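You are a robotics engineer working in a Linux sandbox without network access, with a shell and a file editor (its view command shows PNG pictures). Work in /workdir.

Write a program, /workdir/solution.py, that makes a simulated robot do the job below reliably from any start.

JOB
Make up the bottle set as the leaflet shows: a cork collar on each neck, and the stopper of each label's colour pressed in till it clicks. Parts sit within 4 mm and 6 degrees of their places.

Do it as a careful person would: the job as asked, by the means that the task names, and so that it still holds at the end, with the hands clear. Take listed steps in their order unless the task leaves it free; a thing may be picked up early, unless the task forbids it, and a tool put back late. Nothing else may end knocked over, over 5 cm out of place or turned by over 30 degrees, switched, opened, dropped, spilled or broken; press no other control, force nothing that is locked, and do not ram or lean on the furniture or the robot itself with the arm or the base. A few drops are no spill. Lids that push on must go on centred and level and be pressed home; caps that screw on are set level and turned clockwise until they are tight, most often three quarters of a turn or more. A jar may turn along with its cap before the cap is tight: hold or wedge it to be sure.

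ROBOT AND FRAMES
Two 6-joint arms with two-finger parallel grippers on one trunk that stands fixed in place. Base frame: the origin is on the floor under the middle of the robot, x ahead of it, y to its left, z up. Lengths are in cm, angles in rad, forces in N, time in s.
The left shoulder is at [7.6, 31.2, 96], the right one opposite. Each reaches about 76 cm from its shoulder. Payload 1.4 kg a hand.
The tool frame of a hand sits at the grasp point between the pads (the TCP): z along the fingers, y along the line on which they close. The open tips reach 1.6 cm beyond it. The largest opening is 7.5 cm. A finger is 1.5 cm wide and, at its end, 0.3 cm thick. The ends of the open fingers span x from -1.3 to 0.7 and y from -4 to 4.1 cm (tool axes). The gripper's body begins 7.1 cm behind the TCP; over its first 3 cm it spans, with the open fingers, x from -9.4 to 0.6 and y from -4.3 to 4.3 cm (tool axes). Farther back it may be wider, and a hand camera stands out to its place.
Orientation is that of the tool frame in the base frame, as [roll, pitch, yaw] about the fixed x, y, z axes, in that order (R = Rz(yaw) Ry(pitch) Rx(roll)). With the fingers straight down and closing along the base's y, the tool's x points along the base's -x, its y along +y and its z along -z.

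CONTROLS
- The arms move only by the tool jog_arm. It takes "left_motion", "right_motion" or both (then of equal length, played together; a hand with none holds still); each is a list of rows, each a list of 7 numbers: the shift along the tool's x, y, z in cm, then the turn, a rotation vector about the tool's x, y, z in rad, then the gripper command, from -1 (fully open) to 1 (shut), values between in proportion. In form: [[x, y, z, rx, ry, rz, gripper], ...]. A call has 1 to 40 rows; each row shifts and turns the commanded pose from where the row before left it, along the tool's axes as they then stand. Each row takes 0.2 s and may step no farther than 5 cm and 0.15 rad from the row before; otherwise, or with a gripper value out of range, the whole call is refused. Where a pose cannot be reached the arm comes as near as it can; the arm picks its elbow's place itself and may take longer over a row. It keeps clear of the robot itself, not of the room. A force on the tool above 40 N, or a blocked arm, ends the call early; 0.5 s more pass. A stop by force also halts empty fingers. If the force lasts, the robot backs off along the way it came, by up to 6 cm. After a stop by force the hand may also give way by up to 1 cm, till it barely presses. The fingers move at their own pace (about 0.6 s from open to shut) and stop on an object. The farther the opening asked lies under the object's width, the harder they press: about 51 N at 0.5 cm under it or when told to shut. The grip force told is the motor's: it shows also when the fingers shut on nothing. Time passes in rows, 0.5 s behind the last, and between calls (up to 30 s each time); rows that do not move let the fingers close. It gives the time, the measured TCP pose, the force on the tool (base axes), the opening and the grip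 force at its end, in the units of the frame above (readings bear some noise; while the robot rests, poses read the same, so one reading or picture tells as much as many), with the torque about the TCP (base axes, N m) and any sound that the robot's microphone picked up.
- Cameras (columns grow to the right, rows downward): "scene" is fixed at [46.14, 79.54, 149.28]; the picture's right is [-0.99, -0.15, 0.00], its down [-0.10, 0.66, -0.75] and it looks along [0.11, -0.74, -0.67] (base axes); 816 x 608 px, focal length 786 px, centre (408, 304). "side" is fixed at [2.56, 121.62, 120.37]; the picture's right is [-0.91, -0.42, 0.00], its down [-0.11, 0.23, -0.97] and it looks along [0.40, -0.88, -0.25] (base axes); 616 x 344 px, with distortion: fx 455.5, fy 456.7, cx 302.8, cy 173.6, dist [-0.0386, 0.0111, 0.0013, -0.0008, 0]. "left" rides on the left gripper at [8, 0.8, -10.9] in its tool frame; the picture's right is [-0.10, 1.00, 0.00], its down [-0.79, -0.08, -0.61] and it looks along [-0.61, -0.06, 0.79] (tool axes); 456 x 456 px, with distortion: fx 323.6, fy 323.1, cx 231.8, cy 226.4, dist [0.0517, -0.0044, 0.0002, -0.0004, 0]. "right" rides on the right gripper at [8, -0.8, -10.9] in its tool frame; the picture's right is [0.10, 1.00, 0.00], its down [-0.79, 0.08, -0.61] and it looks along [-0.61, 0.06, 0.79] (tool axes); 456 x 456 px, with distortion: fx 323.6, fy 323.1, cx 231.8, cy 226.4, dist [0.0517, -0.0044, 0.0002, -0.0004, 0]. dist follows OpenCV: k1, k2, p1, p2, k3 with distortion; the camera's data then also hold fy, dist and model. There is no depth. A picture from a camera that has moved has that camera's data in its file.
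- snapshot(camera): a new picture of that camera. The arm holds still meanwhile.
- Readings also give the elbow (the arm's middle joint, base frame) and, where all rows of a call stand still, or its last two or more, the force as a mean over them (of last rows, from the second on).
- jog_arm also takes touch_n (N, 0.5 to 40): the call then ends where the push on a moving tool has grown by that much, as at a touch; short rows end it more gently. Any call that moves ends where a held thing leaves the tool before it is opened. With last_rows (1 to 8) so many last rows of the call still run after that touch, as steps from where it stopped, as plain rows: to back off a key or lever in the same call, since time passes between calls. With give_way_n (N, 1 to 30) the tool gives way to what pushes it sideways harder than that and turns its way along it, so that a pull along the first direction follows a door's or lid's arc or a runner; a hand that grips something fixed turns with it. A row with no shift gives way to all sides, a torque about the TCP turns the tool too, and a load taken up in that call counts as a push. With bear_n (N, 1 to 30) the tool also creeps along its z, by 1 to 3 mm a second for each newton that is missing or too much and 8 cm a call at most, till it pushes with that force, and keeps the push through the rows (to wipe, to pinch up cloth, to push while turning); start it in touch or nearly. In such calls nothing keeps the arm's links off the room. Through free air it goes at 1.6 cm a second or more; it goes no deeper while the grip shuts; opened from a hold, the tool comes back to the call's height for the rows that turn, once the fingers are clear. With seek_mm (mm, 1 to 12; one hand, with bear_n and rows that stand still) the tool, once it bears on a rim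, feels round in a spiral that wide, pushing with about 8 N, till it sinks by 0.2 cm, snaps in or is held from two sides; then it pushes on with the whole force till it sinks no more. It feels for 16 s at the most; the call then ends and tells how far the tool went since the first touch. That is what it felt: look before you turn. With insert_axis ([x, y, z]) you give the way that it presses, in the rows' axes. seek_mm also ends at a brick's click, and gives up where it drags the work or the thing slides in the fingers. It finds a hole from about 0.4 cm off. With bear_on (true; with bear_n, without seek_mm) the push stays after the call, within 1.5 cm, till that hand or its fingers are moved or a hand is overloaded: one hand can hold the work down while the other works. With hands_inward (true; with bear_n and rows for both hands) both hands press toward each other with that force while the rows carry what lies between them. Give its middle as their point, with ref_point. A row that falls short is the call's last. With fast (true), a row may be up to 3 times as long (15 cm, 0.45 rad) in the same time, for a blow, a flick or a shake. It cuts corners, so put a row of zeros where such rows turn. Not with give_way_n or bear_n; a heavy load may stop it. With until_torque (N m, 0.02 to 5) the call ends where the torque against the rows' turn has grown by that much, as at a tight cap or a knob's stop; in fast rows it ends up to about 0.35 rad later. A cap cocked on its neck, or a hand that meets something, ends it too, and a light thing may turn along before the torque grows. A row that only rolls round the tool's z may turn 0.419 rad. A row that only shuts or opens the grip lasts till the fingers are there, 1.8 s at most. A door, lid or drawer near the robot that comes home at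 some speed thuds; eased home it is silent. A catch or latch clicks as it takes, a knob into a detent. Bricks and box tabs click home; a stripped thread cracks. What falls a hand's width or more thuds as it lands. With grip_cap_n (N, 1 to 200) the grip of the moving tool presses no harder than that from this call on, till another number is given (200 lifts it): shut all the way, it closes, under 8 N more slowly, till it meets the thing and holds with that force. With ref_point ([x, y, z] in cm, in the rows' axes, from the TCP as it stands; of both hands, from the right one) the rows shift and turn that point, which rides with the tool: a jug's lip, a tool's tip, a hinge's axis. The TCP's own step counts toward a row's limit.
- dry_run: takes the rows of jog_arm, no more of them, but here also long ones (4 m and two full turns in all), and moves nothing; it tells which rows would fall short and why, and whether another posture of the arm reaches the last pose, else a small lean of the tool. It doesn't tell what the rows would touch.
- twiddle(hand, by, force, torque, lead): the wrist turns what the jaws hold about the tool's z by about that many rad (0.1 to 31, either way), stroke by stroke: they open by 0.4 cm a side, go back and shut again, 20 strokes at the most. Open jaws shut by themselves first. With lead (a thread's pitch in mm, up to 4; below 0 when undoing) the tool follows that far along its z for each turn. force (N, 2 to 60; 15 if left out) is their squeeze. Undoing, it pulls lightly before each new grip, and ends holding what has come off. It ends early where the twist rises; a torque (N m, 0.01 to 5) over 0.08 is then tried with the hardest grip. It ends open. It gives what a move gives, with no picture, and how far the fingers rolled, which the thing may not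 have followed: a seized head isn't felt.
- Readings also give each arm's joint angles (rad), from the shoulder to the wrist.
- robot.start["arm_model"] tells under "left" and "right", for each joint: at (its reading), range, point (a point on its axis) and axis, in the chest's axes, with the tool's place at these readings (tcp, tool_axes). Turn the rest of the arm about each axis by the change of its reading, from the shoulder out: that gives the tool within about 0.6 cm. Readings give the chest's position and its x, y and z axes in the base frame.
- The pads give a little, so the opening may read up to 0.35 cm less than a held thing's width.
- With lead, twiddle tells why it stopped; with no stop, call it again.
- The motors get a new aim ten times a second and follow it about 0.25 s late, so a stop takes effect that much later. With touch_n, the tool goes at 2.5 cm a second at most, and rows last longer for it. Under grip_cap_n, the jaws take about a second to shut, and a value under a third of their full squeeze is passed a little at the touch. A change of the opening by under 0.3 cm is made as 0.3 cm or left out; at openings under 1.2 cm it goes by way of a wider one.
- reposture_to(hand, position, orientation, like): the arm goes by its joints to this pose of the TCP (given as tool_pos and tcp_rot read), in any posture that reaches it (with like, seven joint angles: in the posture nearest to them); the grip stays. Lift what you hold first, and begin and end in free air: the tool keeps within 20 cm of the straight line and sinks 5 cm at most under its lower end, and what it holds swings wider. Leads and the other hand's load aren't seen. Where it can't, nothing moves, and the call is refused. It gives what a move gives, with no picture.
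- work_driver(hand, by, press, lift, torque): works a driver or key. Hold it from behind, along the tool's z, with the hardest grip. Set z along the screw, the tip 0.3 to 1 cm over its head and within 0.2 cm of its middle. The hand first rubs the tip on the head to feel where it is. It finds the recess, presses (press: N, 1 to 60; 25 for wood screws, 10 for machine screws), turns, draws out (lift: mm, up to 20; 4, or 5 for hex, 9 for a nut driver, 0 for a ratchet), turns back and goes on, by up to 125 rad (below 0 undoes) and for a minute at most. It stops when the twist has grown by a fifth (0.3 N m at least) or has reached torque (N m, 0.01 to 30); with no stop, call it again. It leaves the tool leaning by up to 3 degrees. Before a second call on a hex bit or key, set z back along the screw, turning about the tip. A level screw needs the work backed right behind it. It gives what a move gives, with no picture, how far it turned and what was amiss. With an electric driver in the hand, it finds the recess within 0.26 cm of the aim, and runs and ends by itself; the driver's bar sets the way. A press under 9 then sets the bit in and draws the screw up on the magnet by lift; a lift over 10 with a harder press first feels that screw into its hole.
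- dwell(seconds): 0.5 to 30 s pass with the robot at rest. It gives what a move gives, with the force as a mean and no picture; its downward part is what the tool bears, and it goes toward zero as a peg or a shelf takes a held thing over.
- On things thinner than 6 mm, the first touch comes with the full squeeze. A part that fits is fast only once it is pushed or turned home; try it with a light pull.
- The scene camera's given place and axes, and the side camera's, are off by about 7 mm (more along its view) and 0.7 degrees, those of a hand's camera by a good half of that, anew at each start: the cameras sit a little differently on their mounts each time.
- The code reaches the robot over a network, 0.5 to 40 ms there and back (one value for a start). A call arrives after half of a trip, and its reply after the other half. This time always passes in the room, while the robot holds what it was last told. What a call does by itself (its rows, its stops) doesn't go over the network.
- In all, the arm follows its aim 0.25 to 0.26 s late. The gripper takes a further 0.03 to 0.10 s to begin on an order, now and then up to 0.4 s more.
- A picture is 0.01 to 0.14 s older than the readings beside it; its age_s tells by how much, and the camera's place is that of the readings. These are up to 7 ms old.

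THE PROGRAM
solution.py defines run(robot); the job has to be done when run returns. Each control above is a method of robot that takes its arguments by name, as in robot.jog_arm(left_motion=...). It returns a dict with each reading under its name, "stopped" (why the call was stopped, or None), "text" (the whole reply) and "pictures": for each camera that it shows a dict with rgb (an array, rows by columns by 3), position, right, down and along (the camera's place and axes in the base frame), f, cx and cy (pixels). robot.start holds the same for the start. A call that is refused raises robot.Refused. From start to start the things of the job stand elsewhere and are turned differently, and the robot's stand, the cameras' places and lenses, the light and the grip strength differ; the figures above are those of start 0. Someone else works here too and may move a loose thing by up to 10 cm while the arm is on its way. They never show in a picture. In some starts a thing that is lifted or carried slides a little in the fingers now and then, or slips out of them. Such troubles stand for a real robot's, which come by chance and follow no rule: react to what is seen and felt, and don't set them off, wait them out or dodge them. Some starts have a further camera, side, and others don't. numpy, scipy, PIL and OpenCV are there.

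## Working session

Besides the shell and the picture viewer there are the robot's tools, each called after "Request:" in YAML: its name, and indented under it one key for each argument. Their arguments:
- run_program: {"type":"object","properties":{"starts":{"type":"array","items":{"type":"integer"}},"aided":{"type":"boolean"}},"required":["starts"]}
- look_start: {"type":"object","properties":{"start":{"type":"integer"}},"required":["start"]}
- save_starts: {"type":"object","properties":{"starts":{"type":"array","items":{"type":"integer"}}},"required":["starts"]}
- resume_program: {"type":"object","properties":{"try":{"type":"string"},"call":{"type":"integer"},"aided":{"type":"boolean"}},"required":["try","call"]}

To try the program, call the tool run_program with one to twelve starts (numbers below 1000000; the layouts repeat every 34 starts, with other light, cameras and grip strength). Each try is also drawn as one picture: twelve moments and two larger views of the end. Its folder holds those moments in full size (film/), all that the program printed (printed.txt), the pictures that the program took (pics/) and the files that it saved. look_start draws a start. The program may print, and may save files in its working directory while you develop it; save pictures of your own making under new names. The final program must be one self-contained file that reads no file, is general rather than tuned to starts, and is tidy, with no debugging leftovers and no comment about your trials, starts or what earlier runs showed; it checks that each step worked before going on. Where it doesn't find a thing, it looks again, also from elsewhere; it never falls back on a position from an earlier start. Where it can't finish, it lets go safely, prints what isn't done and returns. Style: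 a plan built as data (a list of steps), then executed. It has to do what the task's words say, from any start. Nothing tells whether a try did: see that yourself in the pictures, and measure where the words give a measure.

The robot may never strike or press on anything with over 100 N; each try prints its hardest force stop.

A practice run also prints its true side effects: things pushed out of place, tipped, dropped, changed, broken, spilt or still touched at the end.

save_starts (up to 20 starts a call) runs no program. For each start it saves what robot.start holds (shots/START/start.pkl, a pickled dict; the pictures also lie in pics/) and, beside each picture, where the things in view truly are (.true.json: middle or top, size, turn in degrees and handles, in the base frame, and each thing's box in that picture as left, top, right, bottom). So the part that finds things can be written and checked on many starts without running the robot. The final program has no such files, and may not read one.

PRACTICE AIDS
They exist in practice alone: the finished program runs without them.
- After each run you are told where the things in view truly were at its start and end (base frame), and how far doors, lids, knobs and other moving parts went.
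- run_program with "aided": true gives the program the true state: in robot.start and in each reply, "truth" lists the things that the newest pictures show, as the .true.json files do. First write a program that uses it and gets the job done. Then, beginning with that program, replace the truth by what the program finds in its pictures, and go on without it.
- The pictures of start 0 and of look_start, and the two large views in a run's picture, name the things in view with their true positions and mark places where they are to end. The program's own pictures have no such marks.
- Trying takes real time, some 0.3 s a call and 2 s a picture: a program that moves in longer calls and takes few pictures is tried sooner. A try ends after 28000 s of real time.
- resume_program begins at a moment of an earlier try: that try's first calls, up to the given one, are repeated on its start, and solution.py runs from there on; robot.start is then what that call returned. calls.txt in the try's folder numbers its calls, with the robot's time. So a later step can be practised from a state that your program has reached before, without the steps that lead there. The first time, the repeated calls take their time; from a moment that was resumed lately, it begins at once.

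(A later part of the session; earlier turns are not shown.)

```bash
cd /workdir; cat tmp/lg.sh; grep -E "VISIT|PRINT|SURVEY" runs/021_start61/log.txt | cut -c1-220 | head -70
```

```text
#!/bin/bash
# lg.sh run_start t0 t1
awk -v a=$2 -v b=$3 '$1>=a && $1<=b' /workdir/runs/$1/log.txt | grep -v -E "${4:-zzzz}" | sed 's/  */ /g; s/\[ /[/g; s/ \]/]/g' | cut -c1-${W:-190}
  37.5 SURVEY plate 2.27 stand yaw -90 stand[57.22 -0.69]*5 holder[ 55.07 -28.74]*4 leaflet[80.74  2.96]*1 greenB[65.85  9.35]*3 brownB[47.14  9.37]*3 blueB[45.35 21.82]*2 clearB[57.77 31.9 ]*3 redS[45.61  2.3 ]*2 blackS
  37.5 VISIT bring the cork collar nearer right take pitch 51 cost 0.5 open 6.3 ahead -0.0 lean 0 at [ 70.86 -49.75  74.  ] q [-0.29  1.33  0.82  0.11  1.6   0.05] cpu 16
  54.5 VISIT bring the cork collar nearer right held pitch 52 cost 4.1 open 6.3 ahead -0.1 lean -0 at [47.   -4.35 76.05] q [0.24 0.93 1.66 0.37 0.9  1.89] cpu 24
  81.6 VISIT bring the yellow stopper nearer right take pitch 58 cost 3.4 open 4.1 ahead 0.9 lean -20 at [72.18 -3.51 74.  ] q [ 0.29  1.41  0.69  0.07  1.08 -0.68] cpu 31
 104.3 PRINT bring the yellow stopper nearer: the fingers did not close on the yellow stopper
 113.4 PRINT bring the yellow stopper nearer: no hand has a way for the yellow stopper
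 117.4 PRINT bring the yellow stopper nearer: no hand has a way for the yellow stopper
 122.5 PRINT bring the yellow stopper nearer: no hand has a way for the yellow stopper
 125.8 PRINT bring the yellow stopper nearer: no hand has a way for the yellow stopper
 128.7 PRINT bring the yellow stopper nearer: no hand has a way for the yellow stopper
 133.5 PRINT bring the yellow stopper nearer: no hand has a way for the yellow stopper
 136.9 PRINT bring the yellow stopper nearer: no hand has a way for the yellow stopper
 139.9 PRINT bring the yellow stopper nearer: no hand has a way for the yellow stopper
 144.8 PRINT bring the yellow stopper nearer: no hand has a way for the yellow stopper
 148.1 PRINT bring the yellow stopper nearer: no hand has a way for the yellow stopper
 151.0 PRINT bring the yellow stopper nearer: no hand has a way for the yellow stopper
 158.6 VISIT stand the clear bottle in its hole left take pitch 48 cost 0.0 open 6.4 ahead 0.0 lean 0 at [57.7  31.83 74.  ] q [-0.05  0.68  1.89 -0.23  1.52 -0.07] cpu 42
 172.2 VISIT stand the clear bottle in its hole left held pitch 47 cost 0.7 open 6.4 ahead -0.3 lean -0 at [ 57.09 -12.15  74.8 ] q [ 0.68  1.22  0.78  0.33  1.53 -0.04] cpu 43
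 196.3 VISIT stand the blue bottle in its hole left take pitch 40 cost 0.0 open 6.4 ahead 0.0 lean 0 at [45.28 21.73 74.  ] q [ 0.2   0.37  2.31 -0.22  1.57 -0.01] cpu 45
 210.2 VISIT stand the blue bottle in its hole left held pitch 40 cost 0.0 open 6.4 ahead -0.2 lean 0 at [57.01 -4.53 74.8 ] q [0.59 1.07 1.02 0.37 1.59 0.02] cpu 46
 232.2 VISIT stand the brown bottle in its hole left take pitch 30 cost 0.0 open 6.4 ahead -0.0 lean 0 at [47.   9.3 74. ] q [0.47 0.61 1.81 0.21 1.61 0.07] cpu 48
 245.1 VISIT stand the brown bottle in its hole left held pitch 30 cost 0.1 open 6.4 ahead -0.1 lean -0 at [56.99  3.06 74.8 ] q [ 0.47  1.06  0.96  0.63  1.52 -0.08] cpu 50
 269.2 VISIT stand the green bottle in its hole left take pitch 40 cost 0.6 open 6.4 ahead 0.0 lean 0 at [65.6   9.26 74.  ] q [ 0.3   1.17  0.83  0.46  1.41 -0.21] cpu 52
 281.2 VISIT stand the green bottle in its hole left held pitch 40 cost 0.0 open 6.4 ahead -0.1 lean -0 at [57.   10.65 74.8 ] q [ 0.35  0.78  1.55  0.12  1.55 -0.03] cpu 54
 311.2 PRINT bring the yellow stopper nearer: no hand has a way for the yellow stopper
 315.1 PRINT bring the yellow stopper nearer: no hand has a way for the yellow stopper
 318.0 PRINT bring the yellow stopper nearer: no hand has a way for the yellow stopper
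 322.9 PRINT bring the yellow stopper nearer: no hand has a way for the yellow stopper
 326.7 PRINT bring the yellow stopper nearer: no hand has a way for the yellow stopper
 329.6 PRINT bring the yellow stopper nearer: no hand has a way for the yellow stopper
 334.4 PRINT bring the yellow stopper nearer: no hand has a way for the yellow stopper
 338.3 PRINT bring the yellow stopper nearer: no hand has a way for the yellow stopper
 341.2 PRINT bring the yellow stopper nearer: no hand has a way for the yellow stopper
 353.7 VISIT put a collar on the clear bottle left take pitch -35 cost 1.4 open 6.3 ahead -0.0 lean 0 at [45.9  -5.65 76.05] q [ 0.51  0.92  1.61  0.01  0.75 -0.82] cpu 70
 368.6 PRINT put a collar on the clear bottle: the hand did not get down to the cork collar
 374.8 VISIT put a collar on the clear bottle left take pitch -40 cost 2.5 open 6.3 ahead -0.0 lean 20 at [45.89 -5.65 76.05] q [ 0.59  0.81  1.87 -0.32  1.01 -0.93] cpu 76
 395.4 VISIT put a collar on the clear bottle left held pitch -40 cost 0.7 open 6.3 ahead -0.4 lean -0 at [47. 15. 74.] q [-0.01  0.98  1.63  0.55  0.84  1.53] cpu 83
 409.1 PRINT put a collar on the clear bottle: the red stopper is not where it was
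 412.1 VISIT put a collar on the clear bottle left held pitch -40 cost 0.7 open 6.3 ahead -0.4 lean -0 at [47. 20. 74.] q [-0.13  0.91  1.78  0.43  0.85  1.59] cpu 89
 437.8 VISIT put a collar on the clear bottle right take pitch 45 cost 0.0 open 6.3 ahead -0.0 lean 0 at [46.91 20.11 74.  ] q [0.88 1.22 0.96 0.18 1.54 0.03] cpu 91
 452.7 VISIT put a collar on the clear bottle right held pitch 45 cost 0.7 open 6.3 ahead -0.2 lean -0 at [ 57.01 -12.07  82.65] q [0.33 0.66 1.67 0.03 1.53 0.  ] cpu 92
 474.1 VISIT put a collar on the blue bottle right take pitch 30 cost 0.1 open 6.3 ahead -0.0 lean 0 at [ 44.01 -37.4   74.  ] q [-0.21  0.53  2.2  -0.11  1.54 -0.01] cpu 94
 487.4 VISIT put a collar on the blue bottle right held pitch 30 cost 0.8 open 6.3 ahead -0.0 lean -0 at [56.99 -4.59 82.64] q [ 0.44  0.98  0.97  0.69  1.5  -0.05] cpu 95
 517.2 VISIT put a collar on the brown bottle left take pitch 30 cost 0.3 open 6.3 ahead -0.0 lean 0 at [ 41.92 -17.39  74.  ] q [0.91 1.22 0.86 0.57 1.56 0.01] cpu 97
 530.8 VISIT put a collar on the brown bottle left held pitch 30 cost 0.9 open 6.3 ahead -0.2 lean -0 at [57.    3.09 82.63] q [ 0.47  1.02  0.88  0.73  1.52 -0.08] cpu 98
 553.0 VISIT put a collar on the green bottle left take pitch 25 cost 0.0 open 6.3 ahead -0.0 lean 0 at [ 43.81 -10.35  74.  ] q [0.81 1.09 1.07 0.56 1.59 0.08] cpu 100
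 564.9 VISIT put a collar on the green bottle left held pitch 25 cost 0.7 open 6.3 ahead -0.3 lean -0 at [56.98 10.68 82.62] q [ 0.35  0.96  0.98  0.78  1.55 -0.03] cpu 101
 598.1 PRINT bring the yellow stopper nearer: no hand has a way for the yellow stopper
 601.4 PRINT bring the yellow stopper nearer: no hand has a way for the yellow stopper
 604.2 PRINT bring the yellow stopper nearer: no hand has a way for the yellow stopper
 609.0 PRINT bring the yellow stopper nearer: no hand has a way for the yellow stopper
 612.3 PRINT bring the yellow stopper nearer: no hand has a way for the yellow stopper
 615.1 PRINT bring the yellow stopper nearer: no hand has a way for the yellow stopper
 619.9 PRINT bring the yellow stopper nearer: no hand has a way for the yellow stopper
 623.3 PRINT bring the yellow stopper nearer: no hand has a way for the yellow stopper
 626.1 PRINT bring the yellow stopper nearer: no hand has a way for the yellow stopper
 629.0 PRINT press the yellow stopper into the clear bottle: no hand has a way for the yellow stopper
 631.8 PRINT press the yellow stopper into the clear bottle: no hand has a way for the yellow stopper
 634.7 PRINT press the yellow stopper into the clear bottle: no hand has a way for the yellow stopper
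 637.6 VISIT press the white stopper into the blue bottle right take pitch 30 cost 0.0 open 5.3 ahead 0.0 lean 0 at [ 50.33 -46.9   74.  ] q [-0.37  0.71  1.75  0.16  1.54 -0.01] cpu 112
 649.9 VISIT press the white stopper into the blue bottle right held pitch 30 cost 0.6 open 5.3 ahead -0.1 lean -1 at [57.03 -4.52 84.14] q [ 0.45  0.96  0.86  0.8   1.52 -0.04] cpu 113
 673.0 VISIT press the black stopper into the brown bottle right take pitch 40 cost 0.0 open 5.3 ahead 0.0 lean 0 at [ 54.93 -37.44  74.  ] q [-0.16  0.7   1.87 -0.12  1.56  0.03] cpu 115
 686.4 VISIT press the black stopper into the brown bottle right held pitch 40 cost 0.2 open 5.3 ahead -0.1 lean -0 at [57.01  3.1  84.13] q [0.57 0.94 0.97 0.53 1.57 0.06] cpu 115
 717.6 VISIT press the red stopper into the green bottle left take pitch 25 cost 0.0 open 5.3 ahead -0.0 lean 0 at [48.05  9.39 74.  ] q [0.45 0.75 1.66 0.32 1.59 0.06] cpu 117
 729.8 VISIT press the red stopper into the green bottle left held pitch 25 cost 0.4 open 5.3 ahead 0.0 lean -0 at [57.02 10.67 84.12] q [ 0.35  0.94  0.88  0.9   1.55 -0.03] cpu 119
 763.5 PRINT bring the yellow stopper nearer: no hand has a way for the yellow stopper
 767.0 PRINT bring the yellow stopper nearer: no hand has a way for the yellow stopper
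 770.0 PRINT bring the yellow stopper nearer: no hand has a way for the yellow stopper
 773.0 PRINT press the yellow stopper into the clear bottle: no hand has a way for the yellow stopper
 775.9 PRINT press the yellow stopper into the clear bottle: no hand has a way for the yellow stopper
```

```bash
cd /workdir; grep -E "VISIT|PRINT|SURVEY" runs/021_start27/log.txt | cut -c1-220 | head -60; ls runs/021_start27 | grep -v -E "^[os][0-9]"
```

```text
  46.7 SURVEY plate 1.76 stand yaw -90 stand[57.   -0.67]*6 holder[ 54.86 -28.69]*5 leaflet[80.51  3.03]*1 greenB[65.6   9.39]*3 brownB[46.96  9.37]*3 blueB[45.16 21.81]*3 clearB[57.56 31.9 ]*3 redS[45.39  2.31]*3 blackS
  46.7 VISIT bring the cork collar nearer right take pitch 51 cost 0.4 open 6.3 ahead -0.0 lean 0 at [ 70.63 -49.62  74.  ] q [-0.29  1.32  0.84  0.1   1.6   0.05] cpu 22
  63.8 VISIT bring the cork collar nearer right held pitch 53 cost 4.5 open 6.3 ahead -0.3 lean -10 at [47.   -4.35 76.05] q [0.23 1.03 1.45 0.67 0.87 1.87] cpu 30
  91.3 VISIT bring the yellow stopper nearer right take pitch 57 cost 3.7 open 4.1 ahead 0.9 lean -20 at [72.04 -3.34 74.  ] q [ 0.29  1.42  0.65  0.11  1.09 -0.69] cpu 35
 107.4 PRINT bring the yellow stopper nearer: the yellow stopper is not to be seen
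 119.0 VISIT bring the yellow stopper nearer right take pitch 57 cost 3.9 open 4.1 ahead 0.9 lean -20 at [72.23 -3.34 74.  ] q [ 0.29  1.44  0.62  0.12  1.09 -0.69] cpu 40
 135.1 PRINT bring the yellow stopper nearer: the right arm stopped: stopped in row 2 (right hand): the held thing left the tool; the commanded pose is now the measured one
 141.9 PRINT bring the yellow stopper nearer: no hand has a way for the yellow stopper
 146.4 PRINT bring the yellow stopper nearer: no hand has a way for the yellow stopper
 155.1 PRINT bring the yellow stopper nearer: no hand has a way for the yellow stopper
 159.8 PRINT bring the yellow stopper nearer: no hand has a way for the yellow stopper
 162.8 PRINT bring the yellow stopper nearer: no hand has a way for the yellow stopper
 167.8 PRINT bring the yellow stopper nearer: no hand has a way for the yellow stopper
 171.8 PRINT bring the yellow stopper nearer: no hand has a way for the yellow stopper
 174.8 PRINT bring the yellow stopper nearer: no hand has a way for the yellow stopper
 179.8 PRINT bring the yellow stopper nearer: no hand has a way for the yellow stopper
 183.3 PRINT bring the yellow stopper nearer: no hand has a way for the yellow stopper
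 186.3 PRINT bring the yellow stopper nearer: no hand has a way for the yellow stopper
 193.7 VISIT stand the clear bottle in its hole left take pitch 48 cost 0.0 open 6.4 ahead 0.0 lean 0 at [57.5  31.85 74.  ] q [-0.05  0.68  1.9  -0.24  1.52 -0.08] cpu 55
 207.4 VISIT stand the clear bottle in its hole left held pitch 47 cost 0.6 open 6.4 ahead -0.1 lean 0 at [ 56.99 -12.1   74.8 ] q [ 0.68  1.21  0.8   0.32  1.54 -0.04] cpu 56
 230.0 VISIT stand the blue bottle in its hole left take pitch 40 cost 0.0 open 6.4 ahead 0.0 lean 0 at [45.14 21.76 74.  ] q [ 0.2   0.37  2.31 -0.22  1.57 -0.02] cpu 58
 243.5 PRINT stand the blue bottle in its hole: the blue bottle slipped from the left hand
 251.9 VISIT stand the blue bottle in its hole left take pitch 40 cost 0.0 open 6.4 ahead 0.0 lean 0 at [42.19 23.2  74.  ] q [ 0.18  0.29  2.44 -0.26  1.55 -0.04] cpu 62
 268.4 VISIT stand the blue bottle in its hole left held pitch 40 cost 0.0 open 6.4 ahead 0.0 lean 0 at [56.96 -4.49 74.8 ] q [0.59 1.07 1.01 0.39 1.6  0.02] cpu 63
 301.9 VISIT stand the brown bottle in its hole left take pitch 30 cost 0.0 open 6.4 ahead -0.0 lean 0 at [46.89  9.33 74.  ] q [0.47 0.61 1.81 0.21 1.61 0.07] cpu 65
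 314.0 VISIT stand the brown bottle in its hole left held pitch 30 cost 0.0 open 6.4 ahead -0.2 lean 0 at [56.92  3.09 74.8 ] q [ 0.46  1.06  0.95  0.63  1.43 -0.24] cpu 67
 335.1 VISIT stand the green bottle in its hole left take pitch 40 cost 0.5 open 6.4 ahead 0.0 lean 0 at [65.5   9.31 74.  ] q [ 0.3   1.17  0.83  0.46  1.41 -0.21] cpu 69
 346.1 VISIT stand the green bottle in its hole left held pitch 40 cost 0.0 open 6.4 ahead -0.1 lean 0 at [56.91 10.69 74.8 ] q [ 0.35  0.78  1.56  0.1   1.56 -0.03] cpu 70
 376.1 PRINT bring the yellow stopper nearer: no hand has a way for the yellow stopper
 379.9 PRINT bring the yellow stopper nearer: no hand has a way for the yellow stopper
 382.8 PRINT bring the yellow stopper nearer: no hand has a way for the yellow stopper
 387.7 PRINT bring the yellow stopper nearer: no hand has a way for the yellow stopper
 391.1 PRINT bring the yellow stopper nearer: no hand has a way for the yellow stopper
 394.0 PRINT bring the yellow stopper nearer: no hand has a way for the yellow stopper
 398.9 PRINT bring the yellow stopper nearer: no hand has a way for the yellow stopper
 402.7 PRINT bring the yellow stopper nearer: no hand has a way for the yellow stopper
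 405.6 PRINT bring the yellow stopper nearer: no hand has a way for the yellow stopper
 408.5 VISIT put a collar on the clear bottle right take pitch 56 cost 2.6 open 6.3 ahead 0.0 lean -0 at [47.21 -4.33 76.05] q [0.26 0.93 1.6  0.46 0.97 1.88] cpu 84
 429.4 VISIT put a collar on the clear bottle right held pitch 53 cost 0.8 open 6.3 ahead -0.1 lean -0 at [ 56.97 -12.19  82.63] q [ 0.32  0.62  1.84 -0.23  1.52 -0.  ] cpu 87
 500.9 PRINT put a collar on the clear bottle: the cork collar does not find its way in
 504.9 VISIT put a collar on the clear bottle right held pitch 51 cost 0.7 open 6.3 ahead -0.8 lean 0 at [ 56.98 -12.15  82.63] q [ 0.4   0.67  1.73 -0.11  1.86  0.28] cpu 90
 562.4 PRINT put a collar on the clear bottle: the cork collar does not find its way in
 566.3 PRINT put a collar on the clear bottle: no hand has a way for the cork collar
 598.6 PRINT put a collar on the clear bottle: no hand has a way for the cork collar
 630.9 PRINT put a collar on the clear bottle: no hand has a way for the cork collar
 663.2 PRINT put a collar on the clear bottle: no hand has a way for the cork collar
 695.5 PRINT put a collar on the clear bottle: no hand has a way for the cork collar
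 727.8 PRINT put a collar on the clear bottle: no hand has a way for the cork collar
 760.1 PRINT put a collar on the clear bottle: no hand has a way for the cork collar
 792.5 PRINT put a collar on the clear bottle: no hand has a way for the cork collar
 824.8 PRINT put a collar on the clear bottle: no hand has a way for the cork collar
 857.1 PRINT put a collar on the clear bottle: no hand has a way for the cork collar
 889.4 PRINT put a collar on the clear bottle: no hand has a way for the cork collar
 921.7 PRINT put a collar on the clear bottle: no hand has a way for the cork collar
 954.0 PRINT put a collar on the clear bottle: no hand has a way for the cork collar
 986.3 PRINT put a collar on the clear bottle: no hand has a way for the cork collar
1018.6 PRINT put a collar on the clear bottle: no hand has a way for the cork collar
1050.9 PRINT put a collar on the clear bottle: no hand has a way for the cork collar
1083.2 PRINT put a collar on the clear bottle: no hand has a way for the cork collar
1115.5 PRINT put a collar on the clear bottle: no hand has a way for the cork collar
calls.txt
film
film.png
log.txt
pics
printed.txt
solution.py
```

```bash
cd /workdir; W=200 tmp/lg.sh 021_start61 81 114; W=200 tmp/lg.sh 021_start27 91 142; cat tmp/t13.py; cat tmp/ov.py
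```

```text
 81.6 glide err [-0.13 0.23 0.05] 0.1deg F [-1. 1.4 -3.3]
 81.6 DOUBT -1 [-0.03 0.62 1.48 1.08 0.88 1.55]
 81.6 look 11 right stand:0.86 redS:0.52 C0:0.73 C1:0.73 C3:0.13 NEW C3[45.96 -5.05 76.05]tilt90
 81.6 VISIT bring the yellow stopper nearer right take pitch 58 cost 3.4 open 4.1 ahead 0.9 lean -20 at [72.18 -3.51 74.] q [0.29 1.41 0.69 0.07 1.08 -0.68] cpu 31
 94.8 look 12 right greenB:0.81 clearB:0.75 
 97.7 glide err [0.09 -0. 0.21] 0.2deg F [-12.8 -5.1 4.4]
 97.7 look 13 right greenB:0.74 clearB:0.63 yellowS:0.68 
 99.2 glide err [0.19 -0.03 0.33] 0.4deg F [-9.9 -3.9 3.8]
 100.3 glide err [-0.19 -0.11 -0.48] 0.3deg F [3. -1.3 1.3]
 101.4 glide err [0.03 0.07 0.09] 0.1deg F [-13.7 -4.7 3.1]
 103.0 set_opening off F [-5.6 -2. 2.3] c-q [8 25 -12 13 -6 -10] arg 0 w 0.0
 104.3 set_opening off F [-6.3 -3.1 2.9] c-q [7 27 -16 17 -10 -9] arg 4.12 w 4.1
 104.3 PRINT bring the yellow stopper nearer: the fingers did not close on the yellow stopper
 105.4 set_opening off F [0.1 -0.2 0.2] c-q [-5 4 4 7 -9 7] arg 7.5 w 7.51
 106.5 set_opening off F [-7.1 -3. 2.1] c-q [7 24 -10 11 -6 -7] arg 4.12 w 4.1
 109.3 glide err [-0. 0.36 -0.15] 0.6deg F [9.2 1.9 -0.7]
 113.4 look 14 right stand:0.94 holder:0.90 greenB:0.85 brownB:0.88 clearB:0.78 redS:0.66 yellowS:0.04 C3:0.67 NEW yellowS[77.97 -3.62 75.37]tilt71
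 113.4 PRINT bring the yellow stopper nearer: no hand has a way for the yellow stopper
 91.3 glide err [0.09 0.02 0.12] 0.2deg F [-9.9 2. -1.]
 91.3 look 12 right stand:0.87 redS:0.57 C0:0.58 C1:0.81 C3:0.78 
 91.3 VISIT bring the yellow stopper nearer right take pitch 57 cost 3.7 open 4.1 ahead 0.9 lean -20 at [72.04 -3.34 74.] q [0.29 1.42 0.65 0.11 1.09 -0.69] cpu 35
 102.7 look 13 right stand:0.85 greenB:0.78 brownB:0.73 blueB:0.70 clearB:0.57 yellowS:0.62 
 107.4 glide err [0.59 -0.28 0.46] 1.3deg F [-13.3 -4.8 3.2]
 107.4 DOUBT -1 [0.29 1.42 0.64 0.1 1.09 -0.69]
 107.4 look 14 right greenB:0.78 clearB:0.64 yellowS:0.08! 
 107.4 PRINT bring the yellow stopper nearer: the yellow stopper is not to be seen
 109.1 set_opening off F [-0.8 0.4 1.] c-q [-3 8 0 9 -9 8] arg 7.5 w 7.51
 110.3 set_opening off F [-12.1 -3.7 3.] c-q [8 17 0 -9 11 9] arg 4.12 w 4.11
 114.8 glide err [0.05 0.18 -0.22] 0.4deg F [5.2 0.5 -1.1]
 119.0 look 15 right stand:0.94 holder:0.89 greenB:0.87 brownB:0.89 clearB:0.77 redS:0.65 yellowS:0.48 C0:0.67 
 119.0 VISIT bring the yellow stopper nearer right take pitch 57 cost 3.9 open 4.1 ahead 0.9 lean -20 at [72.23 -3.34 74.] q [0.29 1.44 0.62 0.12 1.09 -0.69] cpu 40
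 127.3 look 16 right stand:0.86 greenB:0.77 brownB:0.73 blueB:0.73 clearB:0.56 yellowS:0.64 
 132.2 glide err [0.18 -0.38 -0.09] 0.4deg F [-11.7 -3.2 2.7]
 132.2 look 17 right greenB:0.76 clearB:0.63 yellowS:0.66 
 133.6 glide err [0.13 0.18 0.21] 0.7deg F [-9.9 -3.5 3.1]
 135.1 TEXT t: 135.1 | left_tool_pos: [21.33, 35.07, 102.69] | left_tcp_rot: [-3.136, 0.014, -2.575] | left_contact_force: [-0.3, 0.2, -0.1] | left_mean force: [-0.27, -0.48, 0.12] | left_torque: [0.0
 135.1 right [] stopped in row 2 (right hand): the held thing left the tool; the commanded pose is now the measured one
 135.1 PRINT bring the yellow stopper nearer: the right arm stopped: stopped in row 2 (right hand): the held thing left the tool; the commanded pose is now the measured one
 136.2 set_opening off F [-0.4 0. 0.1] c-q [-5 7 0 8 -11 7] arg 7.5 w 7.51
 137.4 set_opening off F [0.3 -0.8 -0.1] c-q [0 3 -6 5 -2 -1] arg 0 w 0.0
 141.9 glide err [0.06 0.34 -0.19] 0.6deg F [6.5 1. -0.4]
 141.9 PRINT bring the yellow stopper nearer: no hand has a way for the yellow stopper
from t4 import *
import itertools
J=world(27);S=J.scene;arm=J.arms[1];part=S.stoppers[3]
obs=Obstacles(t for t in S.obstacles() if t is not part)
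hand=hand_balls(4.3)
m0=J.belief.mean.copy()
for bent in (-1,0,1):
  J.belief.mean=m0.copy(); J.belief.mean[arm.linkage.root.block.start:arm.linkage.terms[0].stop]+=bent*np.array(Linkage.BENT_WRIST)
  for ahead in (0.3,0.9):
    res={}
    for lean in (0,10,20,30,40,50):
        best=(-9,)
        for pitch,yaw,sg in itertools.product(np.arange(46,72,1.5),np.arange(-30,76,4),(1,-1)):
            p=np.radians(pitch)
            R=turn(Z*np.radians(yaw))@turn(X*sg*np.radians(lean))@tool_rotation(0,p)
            pin=PINCH+ahead*np.array([-np.cos(p),0,np.sin(p)])
            w=pose(part.position()+Z*2.8-R@pin,R)
            q=arm.linkage.solve(w)
            if q is None or q[2]<0.35 or joint_margin(q)<0.03: continue
            g=min(obs.gap(carry(w,hand[:,:3]),hand[:,3]),lowest(hand,w)-74)
            if g>best[0]: best=(g,pitch,yaw,sg)
        res[lean]=np.round(best,1).tolist()
    print(bent,ahead,res)
import sys,cv2,numpy as np,glob
d='/workdir/runs/'+sys.argv[1]
ims=[cv2.imread('%s/o%03d.jpg'%(d,int(k))) for k in sys.argv[2:]]
n=1 if len(ims)==1 else 2 if len(ims)<=4 else 3
h=max(i.shape[0] for i in ims);w=max(i.shape[1] for i in ims)
ims=[np.pad(i,((0,h-i.shape[0]),(0,w-i.shape[1]),(0,0))) for i in ims]
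while len(ims)%n: ims.append(ims[0]*0)
M=np.vstack([np.hstack(ims[k:k+n]) for k in range(0,len(ims),n)]);s=min(1,1300/M.shape[1])
cv2.imwrite('/workdir/tmp/a.png',cv2.resize(M,None,fx=s,fy=s,interpolation=cv2.INTER_AREA))
```

```bash
cd /workdir; python3 - <<'E'
import cv2,numpy as np
ims=[cv2.imread(f) for f in ['runs/021_start61/o012.jpg','runs/021_start61/o013.jpg','runs/021_start27/o014.jpg','runs/021_start27/o017.jpg']]
M=np.vstack([np.hstack(ims[:2]),np.hstack(ims[2:])]);cv2.imwrite('tmp/a.png',cv2.resize(M,None,fx=.72,fy=.72,interpolation=cv2.INTER_AREA))
E
```

```text
(no output)
```

View /workdir/tmp/a.png

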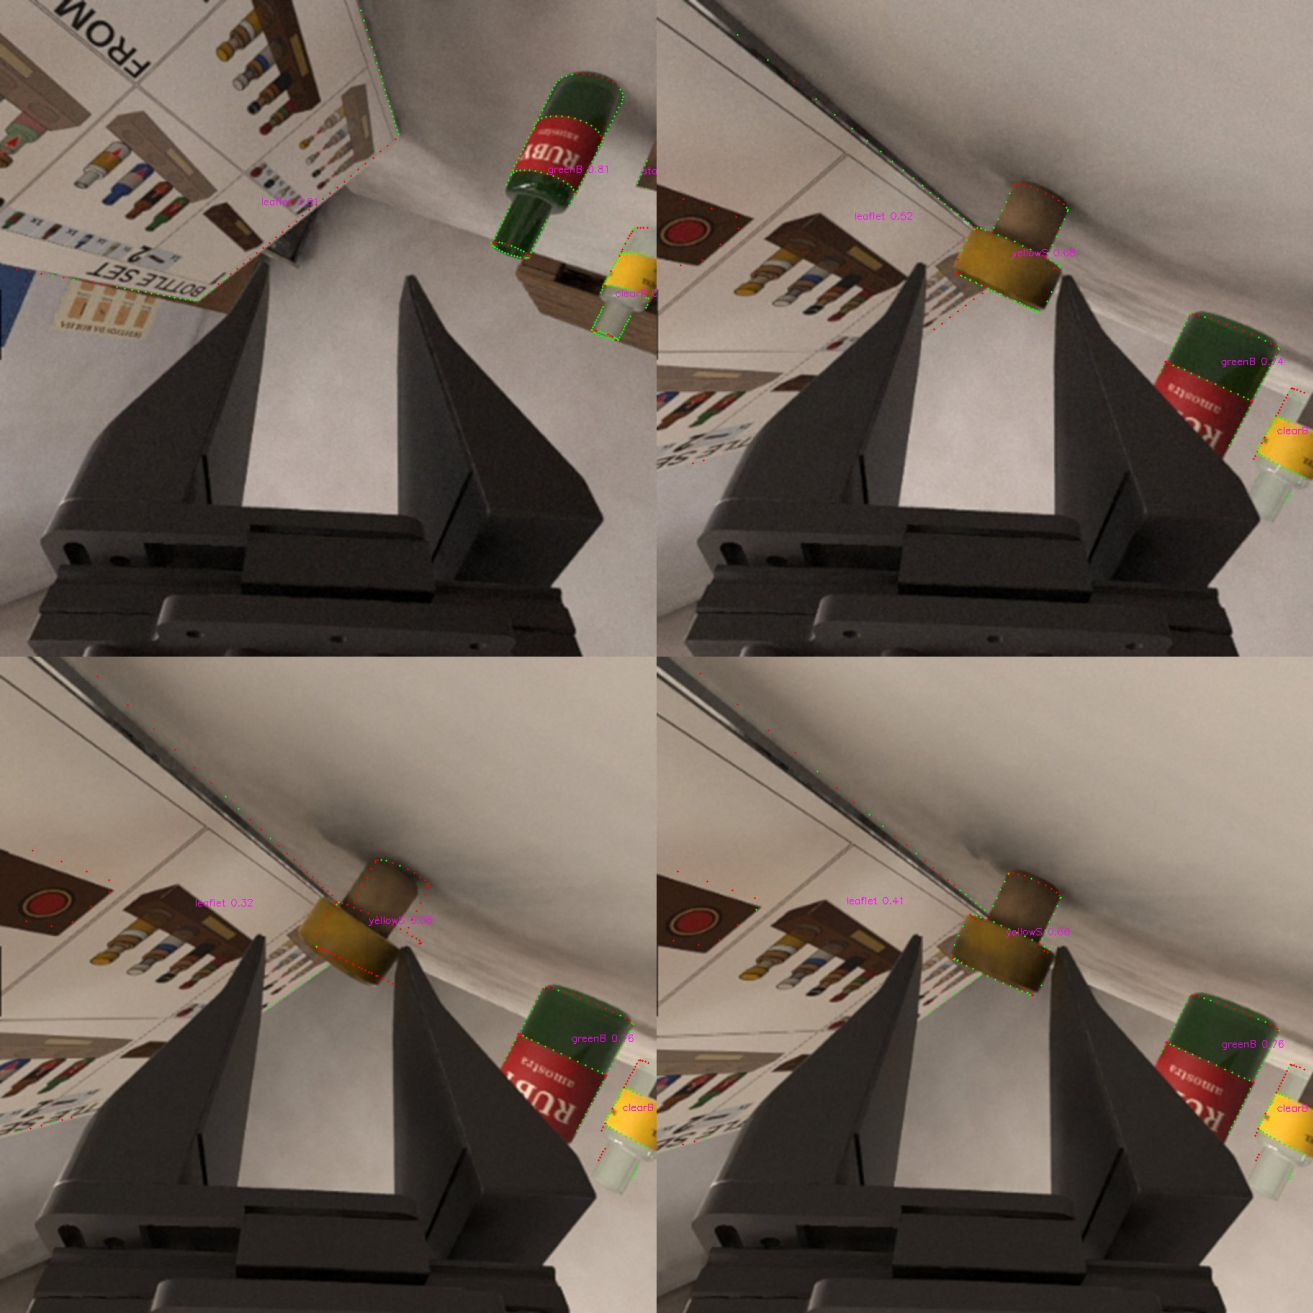

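```bash
cd /workdir/tmp; export OMP_NUM_THREADS=1 OPENBLAS_NUM_THREADS=1; cat t4.py; sed -i 's/for ahead in (0.3,0.9)/for ahead in (-0.3,0.0,0.3)/' t13.py; time python3 t13.py
```

```text
from core import *
class Fake:
    def __init__(s,i): s.start=pickle.load(open(f'/workdir/shots/{i}/start.pkl','rb'))
def world(i):
    J=Job(Fake(i));S=J.scene;cs=list(S.collars)
    S.leaflet.attach(None,pose((max(t["centre"][0] for t in allt[i])+4,5,74),turn(-Z*np.pi/2)),np.zeros(6))
    for t in allt[i]:
        sh=shape_of(t['name']) or LEAFLET;P=true_pose(t)@pose((0,-9.65*(sh is LEAFLET),0))
        th=cs.pop() if sh is COLLAR else [x for x in S.things if x.shape is sh and (not sh.walls or x.name.split()[0]==t['name'].split()[0])][0]
        if t['tilt'] and sh.walls: P=sh.resting(sh.tilts[1],1.,P[:2,3])
        th.attach(None,P,np.zeros(6));th.sightings=2
    S.footprints=[t.position()[:2] for t in S.things if t.sightings];return J
if __name__=='__main__':
  for a in sys.argv[1:]:
    i,bent=(a+':0').split(':')[:2]; i=int(i)
    J=world(i);S=J.scene;out=[];t0=time.time()
    for arm in J.arms: J.belief.mean[arm.linkage.root.block.start:arm.linkage.terms[0].stop]+=float(bent)*np.array(Linkage.BENT_WRIST)
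    for st in make_plan(S):
        if not st.base and not st.due(): continue
        o='' if st.base else 'F:'
        for k in range(4):
            for lv,play in enumerate(MARGINS):
                v=Planner(J.arms,S.obstacles(),st.part,play).next_visits(Spot(st.part.pose(),leans=play.leans),st.spot(),S.free_places())
                if v: break
            if not v: o+='---';break
            o+='%s%+d%s'%(v[0].arm.name[0],round(np.degrees(np.arctan2(-v[0].hold[0,2],-v[0].hold[2,2]))),'*%d'%lv if lv else '')+('(%.0f)'%(v[0].cost+v[1].cost) if v[0].cost+v[1].cost>1.5 else '')
            if abs(v[0].work()[2,1])>.2: o+='L'
            if v[1].spot.base: st.part.attach(st.base,pose(st.seat),np.zeros(6));break
            st.part.attach(None,v[1].spot.place,np.zeros(6));o+='>%d,%d'%tuple(v[1].spot.place[:2,3])
            if not st.base: break
        out.append(o)
    print(a,' '.join(out),'%.0fs'%(time.time()-t0),flush=True)
-1 -0.3 {0: [-1.3, 65.5, 42.0, 1.0], 10: [-1.3, 64.0, 42.0, -1.0], 20: [-0.5, 61.0, 54.0, -1.0], 30: [0.8, 55.0, 62.0, -1.0], 40: [0.6, 46.0, 62.0, -1.0], 50: [0.4, 46.0, 66.0, -1.0]}
-1 0.0 {0: [-1.3, 65.5, 42.0, 1.0], 10: [-1.1, 64.0, 50.0, -1.0], 20: [-0.1, 59.5, 54.0, -1.0], 30: [0.8, 53.5, 62.0, -1.0], 40: [0.6, 46.0, 62.0, -1.0], 50: [0.4, 46.0, 66.0, -1.0]}
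-1 0.3 {0: [-1.3, 65.5, 46.0, 1.0], 10: [-1.0, 62.5, 50.0, -1.0], 20: [-0.1, 59.5, 58.0, -1.0], 30: [0.8, 52.0, 62.0, -1.0], 40: [0.6, 46.0, 62.0, -1.0], 50: [0.4, 46.0, 66.0, -1.0]}
0 -0.3 {0: [-1.3, 65.5, 42.0, 1.0], 10: [-0.3, 61.0, 54.0, -1.0], 20: [0.8, 56.5, 58.0, -1.0], 30: [0.8, 47.5, 62.0, -1.0], 40: [0.6, 46.0, 62.0, -1.0], 50: [0.4, 46.0, 66.0, -1.0]}
0 0.0 {0: [-1.0, 64.0, 50.0, 1.0], 10: [-0.1, 59.5, 54.0, -1.0], 20: [0.8, 56.5, 62.0, -1.0], 30: [0.8, 46.0, 62.0, -1.0], 40: [0.6, 46.0, 62.0, -1.0], 50: [0.4, 46.0, 66.0, -1.0]}
0 0.3 {0: [-1.1, 64.0, 50.0, 1.0], 10: [-0.3, 59.5, 54.0, -1.0], 20: [1.2, 55.0, 62.0, -1.0], 30: [0.8, 46.0, 62.0, -1.0], 40: [0.6, 46.0, 62.0, -1.0], 50: [0.4, 46.0, 66.0, -1.0]}
1 -0.3 {0: [-0.4, 62.5, 54.0, 1.0], 10: [0.6, 58.0, 58.0, -1.0], 20: [1.2, 50.5, 62.0, -1.0], 30: [0.8, 46.0, 62.0, -1.0], 40: [0.6, 46.0, 62.0, -1.0], 50: [0.4, 46.0, 66.0, -1.0]}
1 0.0 {0: [-0.2, 61.0, 54.0, 1.0], 10: [0.7, 56.5, 58.0, -1.0], 20: [1.2, 52.0, 62.0, -1.0], 30: [0.8, 46.0, 62.0, -1.0], 40: [0.6, 46.0, 62.0, -1.0], 50: [0.4, 46.0, 66.0, -1.0]}
1 0.3 {0: [-0.3, 61.0, 54.0, 1.0], 10: [0.6, 58.0, 58.0, -1.0], 20: [1.2, 49.0, 62.0, -1.0], 30: [0.8, 46.0, 62.0, -1.0], 40: [0.6, 46.0, 62.0, -1.0], 50: [0.4, 46.0, 66.0, -1.0]}
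real	0m11.061s
user	0m10.513s
sys	0m0.155s
```

```bash
cd /workdir; for s in 0 34 3 17 24 25; do echo == $s; grep -E "VISIT bring|PRINT|ahead (0\.[3-9]|1\.).* lean|lean -?[1-9][0-9]" runs/021_start$s/log.txt | cut -c1-200; done; cat tmp/lay.py | head -30
```

```text
== 0
  39.2 VISIT bring the cork collar nearer right take pitch 53 cost 2.7 open 5.1 ahead 0.9 lean 0 at [ 73.45 -11.98  74.  ] q [0.27 1.5  0.5  0.28 1.64 0.1 ] cpu 17
  57.2 VISIT bring the cork collar nearer right held pitch 52 cost 1.7 open 6.3 ahead 0.7 lean 10 at [ 57.   -19.35  76.05] q [-0.09  1.22  1.01  0.87  0.89  1.49] cpu 24
 358.3 VISIT put a collar on the green bottle right take pitch -90 cost 1.1 open 6.3 ahead -0.0 lean 10 at [ 56.48 -20.65  76.05] q [0.12 1.03 1.17 0.84 1.59 1.73] cpu 64
== 34
  47.8 VISIT bring the cork collar nearer right take pitch 53 cost 3.0 open 4.9 ahead 1.3 lean 0 at [ 73.82 -11.7   74.  ] q [0.27 1.48 0.54 0.26 1.65 0.12] cpu 22
  66.6 VISIT bring the cork collar nearer right held pitch 54 cost 1.4 open 6.3 ahead 1.1 lean 10 at [ 57.   -14.35  76.05] q [0.01 1.15 1.12 0.74 0.94 1.63] cpu 31
 386.9 VISIT put a collar on the green bottle right take pitch -90 cost 1.1 open 6.3 ahead -0.0 lean 10 at [ 55.82 -15.57  76.05] q [0.22 1.04 1.16 0.84 1.6  1.82] cpu 78
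 399.5 VISIT put a collar on the green bottle right held pitch -89 cost 0.9 open 6.3 ahead -0.3 lean -10 at [ 52.   -14.35  76.05] q [ 0.4   0.96  1.27  0.8   1.63 -1.12] cpu 97
 455.4 PRINT put a collar on the green bottle: the cork collar is not where it was
 470.6 VISIT put a collar on the green bottle left take pitch -45 cost 2.3 open 6.3 ahead 0.0 lean 10 at [ 50.73 -15.57  76.05] q [ 0.69  1.21  0.94  0.35  1.07 -0.74] cpu 111
 488.8 VISIT put a collar on the green bottle left held pitch -46 cost 1.4 open 6.3 ahead 0.4 lean -0 at [55.97 25.49 82.62] q [-0.22  1.05  1.14  0.98  0.76  1.6 ] cpu 112
== 3
  42.6 VISIT bring the cork collar nearer right take pitch 50 cost 0.0 open 6.3 ahead 0.0 lean 0 at [ 72.56 -24.83  74.  ] q [0.09 1.29 0.89 0.1  1.63 0.06] cpu 21
  59.9 VISIT bring the cork collar nearer right held pitch 49 cost 0.1 open 6.3 ahead -0.2 lean -0 at [ 62. -15.  74.] q [ 0.2   0.97  1.54 -0.19  1.33 -0.21] cpu 22
  77.5 VISIT bring the white stopper nearer right take pitch 50 cost 0.0 open 5.3 ahead 0.0 lean 0 at [67.71 -5.68 74.  ] q [0.38 1.23 0.95 0.1  1.58 0.02] cpu 28
  95.2 VISIT bring the white stopper nearer right held pitch 50 cost 0.3 open 5.3 ahead -0.0 lean 0 at [ 52. -10.  74.] q [ 0.29  0.73  1.94 -0.3   1.13 -0.4 ] cpu 29
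 423.1 VISIT put a collar on the green bottle left held pitch 38 cost 0.6 open 6.3 ahead 0.3 lean -0 at [48.05 30.17 82.62] q [-0.01  0.23  2.23 -0.08  1.56  0.09] cpu 72
== 17
  54.3 VISIT bring the red stopper nearer right take pitch 54 cost 0.0 open 5.3 ahead -0.0 lean 0 at [69.46 -4.03 74.  ] q [ 0.36  1.26  0.93 -0.01  1.43 -0.06] cpu 21
  70.3 VISIT bring the red stopper nearer right held pitch 54 cost 0.0 open 5.3 ahead -0.1 lean 0 at [ 57. -15.  74.] q [ 0.27  0.76  1.98 -0.58  1.49 -0.01] cpu 22
== 24
== 25
import pickle,numpy as np,cv2
allt=pickle.load(open('tmp/allt.pkl','rb'))
W,H=400,270
M=np.full((H*7,W*5,3),255,np.uint8)
col={'green':(0,150,0),'brown':(120,60,20),'blue':(0,0,255),'clear':(0,200,200),'red':(255,0,0),'black':(0,0,0),'white':(170,170,170),'yellow':(230,200,0),'cork':(230,140,60)}
for i in range(35):
    ox,oy=(i%5)*W,(i//5)*H
    f=lambda p:(int(ox+(62-p[1])*3.2),int(oy+(86-p[0])*3.2))
    cv2.rectangle(M,(ox,oy),(ox+W,oy+H),(0,0,0));cv2.putText(M,str(i),(ox+5,oy+20),0,.7,(0,0,0),2)
    for y in (30,-30): cv2.circle(M,f((6,y)),4,(255,0,255),-1)
    for t in allt[i]:
        c=np.array(t['centre'][:2])
        if t['name'] in('bottle stand','stopper holder','leaflet'):
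            a=np.radians(t['yaw']);u=np.array([np.cos(a),np.sin(a)]);v=np.array([-u[1],u[0]])
            cv2.polylines(M,[np.array([f(c+t['size'][0]/2*u*p+t['size'][1]/2*v*q) for p,q in[(1,1),(1,-1),(-1,-1),(-1,1)]])],True,(80,40,0),2 if 'stand' in t['name'] else 1)
            if 'stand' in t['name']:cv2.line(M,f(c-3.8*v-4*u),f(c-3.8*v+4*u),(255,200,0),4)
        else:
            cv2.circle(M,f(c),int(t['size'][0]*1.6),col[t['name'].split()[0]],-1 if 'stopper' in t['name'] else 2)
cv2.imwrite('tmp/lay.png',M[...,::-1])
for i in (12,22):
    for t in allt[i]: print(i,t)
```

```bash
cd /workdir; W=170 tmp/lg.sh 021_start27 408 566 "lean_to"
```

```text
 408.5 set_opening off F [-6.3 -3.9 -5.1] c-q [5 22 -21 18 9 6] arg 0 w 0.0
 408.5 VISIT put a collar on the clear bottle right take pitch 56 cost 2.6 open 6.3 ahead 0.0 lean -0 at [47.21 -4.33 76.05] q [0.26 0.93 1.6 0.46 0.97 1.88] cpu 84
 419.9 look 52 right blueB:0.84 clearB:0.60 redS:0.46 C0:0.61 C1:0.77 C3:0.74 
 423.3 glide err [0.23 -0.08 0.17] 0.3deg F [-2.9 -1.8 2.7]
 423.3 look 53 right redS:0.48 C0:0.48 C3:0.73 
 425.3 glide err [0.17 0.03 0.07] 0.3deg F [-0.4 -1. 1.6]
 426.6 set_opening off F [-2.1 -2. 3.3] c-q [7 19 10 -12 -14 5] arg 0 w 3.96
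 429.4 glide err [-0.39 0.2 -0.4] 0.9deg F [-0.8 1.6 -2.9]
 429.4 look 54 right C0:0.72 blueB:0.87 clearB:0.64 redS:0.52 C3:0.79 
 429.4 hold [0.02 -0.01 0.78] pitch 52.7 w 3.96
 429.4 VISIT put a collar on the clear bottle right held pitch 53 cost 0.8 open 6.3 ahead -0.1 lean -0 at [56.97 -12.19 82.63] q [0.32 0.62 1.84 -0.23 1.52 -0.] cpu 87
 436.9 look 55 right C0:0.58 brownB:0.76 blueB:0.80 clearB:0.52 
 436.9 hold [0.05 -0.01 0.72] pitch 52.6 w 3.96
 438.8 glide err [-0.38 -0.12 -0.37] 0.6deg F [-2.4 -1.7 1.6] off [0.13 -0.38 3.83]
 438.8 look 56 right C0:0.60 brownB:0.66 blueB:0.80 clearB:0.60 
 438.8 hold [0.09 -0.01 0.67] pitch 52.7 w 3.96
 440.7 line_up off [-0.13 0.16 4.39] F [-0.5 -0.5 -0.6] c-q [6 -1 -2 20 0 0] w 3.96
 440.7 miss [-0.03 0.06]
 442.7 sink off [-0.18 0.3 3.36] F [-4.2 -2.1 3.8] c-q [3 35 -2 20 -2 -1] w 3.96
 445.4 DOUBT -1 [0.32 0.56 1.8 -0.16 1.52 -0.]
 446.8 glide err [0.07 -0.01 -0.16] 0.2deg F [1.3 0.9 2.5] off [0.02 0.08 4.04]
 446.8 look 57 right C0:0.65 brownB:0.69 blueB:0.84 clearB:0.55 
 446.8 hold [0.22 -0. 0.37] pitch 51.4 w 3.96
 454.9 line_up off [-0.12 0.22 4.34] F [1.6 -1. 0.4] c-q [9 -2 -1 -2 0 0] w 3.96
 454.9 miss [0.04 0.05]
 456.9 sink off [-0.24 0.34 3.35] F [-4.2 -2.4 4.1] c-q [4 35 -3 21 1 1] w 3.96
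 459.6 DOUBT -1 [0.32 0.57 1.78 -0.15 1.52 -0.]
 460.9 glide err [0.05 0.14 -0.2] 0.3deg F [0.1 -0.3 0.8] off [-0.14 0.07 4.]
 460.9 look 58 right C0:0.68 blueB:0.82 clearB:0.53 
 460.9 hold [0.27 -0. 0.27] pitch 51.4 w 3.96
 464.5 line_up off [-0.12 0.35 4.28] F [2.7 -0.4 -0.6] c-q [6 -2 -3 18 1 0] w 3.96
 464.5 miss [0.03 0.01]
 466.4 sink off [-0.22 0.43 3.36] F [-5. -2. 4.2] c-q [3 36 -3 17 0 1] w 3.96
 469.1 DOUBT -1 [0.33 0.59 1.75 -0.12 1.53 0.]
 470.5 glide err [0.14 -0. -0.27] 0.2deg F [-0.8 0.1 1.6] off [-0. 0.16 3.93]
 470.5 look 59 right C0:0.69 blueB:0.81 clearB:0.58 
 470.5 hold [0.25 -0. 0.29] pitch 51.3 w 3.96
 475.6 line_up off [-0.11 0.02 3.84] F [2.2 0. 0.4] c-q [8 -3 0 18 -2 0] w 3.96
 475.6 miss [0.05 -0.01]
 477.5 sink off [-0.22 0.17 3.33] F [-4.4 -1.5 3.4] c-q [4 36 -2 16 0 0] w 3.96
 480.2 DOUBT -1 [0.33 0.58 1.73 -0.07 1.54 0.]
 481.6 glide err [-0.12 0.2 -0.31] 0.5deg F [0.2 0. 1.8] off [-0.21 -0.1 3.89]
 481.6 look 60 right C0:0.69 brownB:0.66 blueB:0.84 clearB:0.59 
 481.6 hold [0.27 -0.01 0.27] pitch 51.2 w 3.96
 488.3 line_up off [0.06 0.04 3.9] F [0.3 -1.3 -0.4] c-q [7 -2 -4 1 -1 -1] w 3.96
 488.3 miss [-0.02 0.04]
 490.2 sink off [-0.02 0.11 3.3] F [-5.5 -2.8 3.4] c-q [3 37 -2 11 -1 1] w 3.96
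 492.9 DOUBT -1 [0.33 0.58 1.73 -0.07 1.53 0.]
 494.3 glide err [-0.21 0.03 -0.49] 0.4deg F [2.9 0.1 1.8] off [-0.05 -0.19 3.71]
 494.3 look 61 right C0:0.61 brownB:0.65 blueB:0.85 clearB:0.65 
 494.3 hold [0.33 -0.01 0.17] pitch 51.5 w 3.96
 496.3 line_up off [-0.27 0.35 4.26] F [1.5 -0.3 -0.2] c-q [7 -2 -1 16 2 0] w 3.96
 496.3 miss [-0.03 0.03]
 498.2 sink off [-0.32 0.38 3.36] F [-5.6 -1.6 3.3] c-q [3 37 -2 12 -1 1] w 3.96
 500.9 DOUBT -1 [0.33 0.59 1.74 -0.12 1.53 -0.]
 500.9 PRINT put a collar on the clear bottle: the cork collar does not find its way in
 502.1 set_opening off F [0.9 0.7 0.6] c-q [-1 -6 5 6 0 7] arg 6.4 w 6.4
 503.2 set_opening off [-0.52 0.55 3.45] F [-1.5 -0.2 -1.2] c-q [0 1 -3 2 1 1] arg 0 w 3.96
 504.9 glide err [0.1 0.27 -0.02] 0.4deg F [6.2 1.4 -1.5]
 504.9 VISIT put a collar on the clear bottle right held pitch 51 cost 0.7 open 6.3 ahead -0.8 lean 0 at [56.98 -12.15 82.63] q [0.4 0.67 1.73 -0.11 1.86 0.28] cpu 90
 507.6 look 62 right C0:0.55 blueB:0.75 clearB:0.65 yellowS:0.74 
 507.6 hold [0.47 -0.02 -0.05] pitch 51.9 w 3.96
 509.6 glide err [-0.5 0.17 -0.53] 1.0deg F [-3.1 -0.4 1.2] off [-0.17 -0.48 3.68]
 509.6 look 63 right C0:0.66 blueB:0.73 clearB:0.64 yellowS:0.73 
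 509.6 hold [0.52 -0.02 -0.12] pitch 52.2 w 3.96
 516.2 line_up off [-0.11 0.12 4.19] F [0.5 -1.1 -0.4] c-q [7 -2 -2 23 1 0] w 3.96
 516.2 miss [-0.04 0.04]
 518.2 sink off [-0.08 0.17 3.38] F [-7.1 -4.2 4.1] c-q [3 39 -2 11 -5 0] w 3.96
 520.9 DOUBT -1 [0.4 0.62 1.69 -0.05 1.87 0.28]
 522.2 glide err [-0.13 0.02 -0.39] 0.6deg F [0.6 0.5 2.5] off [-0.02 -0.11 3.81]
 522.2 look 64 right C0:0.69 blueB:0.81 clearB:0.59 yellowS:0.73 
 522.2 hold [0.57 -0.02 -0.2] pitch 52.3 w 3.96
 525.8 line_up off [-0.08 0.14 4.11] F [0.2 0.7 -0.6] c-q [7 -1 -3 24 1 0] w 3.96
 525.8 miss [-0. 0.01]
 527.7 sink off [-0.12 0.26 3.43] F [-6.6 -3. 3.6] c-q [3 39 -2 15 -5 0] w 3.96
 530.4 DOUBT -1 [0.4 0.62 1.68 -0.05 1.87 0.27]
 531.8 glide err [-0.09 0.08 -0.3] 0.2deg F [1.7 0.6 3.4] off [-0.08 -0.07 3.9]
 531.8 look 65 right C0:0.66 blueB:0.74 clearB:0.58 yellowS:0.75 
 531.8 hold [0.6 -0.02 -0.25] pitch 52.4 w 3.96
 533.7 line_up off [-0.1 0.34 4.21] F [2.6 -0.9 0.2] c-q [9 -1 -2 19 3 2] w 3.96
 533.7 miss [0.04 -0.02]
 535.7 sink off [-0.1 0.38 3.4] F [-5.8 -3.2 3.3] c-q [4 40 -2 11 -3 0] w 3.96
 538.4 DOUBT -1 [0.4 0.63 1.68 -0.06 1.88 0.27]
 539.7 glide err [0.06 0.07 -0.08] 0.2deg F [0.6 -1.4 2.8] off [-0.08 0.1 4.12]
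 539.7 look 66 right C0:0.65 blueB:0.75 clearB:0.51 yellowS:0.72 
 539.7 hold [0.66 -0.02 -0.33] pitch 52.5 w 3.96
 539.7 line_up off [-0.08 -0.01 4.1] F [0.6 -1.4 2.8] c-q [8 17 10 -14 -8 -8] w 3.96
 539.7 miss [-0.02 -0.07]
 542.1 sink off [-0.12 0.14 3.39] F [-5.4 -1.8 4.] c-q [4 40 -3 18 -3 0] w 3.96
 544.8 DOUBT -1 [0.4 0.63 1.68 -0.05 1.87 0.27]
 546.2 glide err [-0.03 0.05 -0.25] 0.4deg F [1.3 -0.9 2.] off [-0.06 0.01 3.96]
 546.2 look 67 right C0:0.62 blueB:0.74 clearB:0.52 yellowS:0.74 
 546.2 hold [0.64 -0.02 -0.32] pitch 52.5 w 3.96
 548.2 line_up off [0.07 0.09 3.96] F [1.9 -0.2 0.3] c-q [7 -2 0 -4 -2 -1] w 3.96
 548.2 miss [0.02 0.03]
 550.1 sink off [-0.03 0.25 3.41] F [-6.5 -3.7 3.7] c-q [4 39 -3 17 0 0] w 3.96
 552.9 DOUBT -1 [0.4 0.63 1.68 -0.05 1.87 0.26]
 554.3 glide err [-0.04 0.12 -0.32] 0.5deg F [2.2 0.5 1.8] off [-0.12 0. 3.89]
 554.3 look 68 right C0:0.63 blueB:0.75 clearB:0.58 yellowS:0.74 
 554.3 hold [0.64 -0.02 -0.32] pitch 52.5 w 3.96
 557.8 line_up off [-0.32 0.4 4.16] F [-1.2 -1.7 -0.6] c-q [6 -2 -2 -1 -2 -1] w 3.96
 557.8 miss [0.03 0.08]
 559.7 sink off [-0.26 0.52 3.37] F [-6.6 -3.5 3.7] c-q [4 38 -1 13 -5 2] w 3.96
 562.4 DOUBT -1 [0.41 0.64 1.67 -0.07 1.88 0.27]
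 562.4 PRINT put a collar on the clear bottle: the cork collar does not find its way in
 563.6 set_opening off F [0.6 1.4 -0.3] c-q [-2 -4 3 6 0 5] arg 6.4 w 6.4
 564.7 set_opening off [-0.34 0.75 3.41] F [-0.7 -1.6 0.1] c-q [1 0 0 0 -4 -1] arg 0 w 3.96
```

```bash
cd /workdir; cat > tmp/crop.py <<'E'
import sys,cv2,numpy as np
d='/workdir/runs/'+sys.argv[1]
x0,y0,x1,y1=map(int,sys.argv[2].split(','))
ims=[cv2.imread('%s/o%03d.jpg'%(d,int(k)))[y0:y1,x0:x1] for k in sys.argv[3:]]
n=1 if len(ims)==1 else 2 if len(ims)<=4 else 3
while len(ims)%n: ims.append(ims[0]*0)
M=np.vstack([np.hstack(ims[k:k+n]) for k in range(0,len(ims),n)]);s=1300/M.shape[1]
cv2.imwrite('/workdir/tmp/a.png',cv2.resize(M,None,fx=s,fy=s,interpolation=cv2.INTER_CUBIC))
E
python3 tmp/crop.py 021_start27 230,200,680,520 54 55 56 57 60 68
```

```text
(no output)
```

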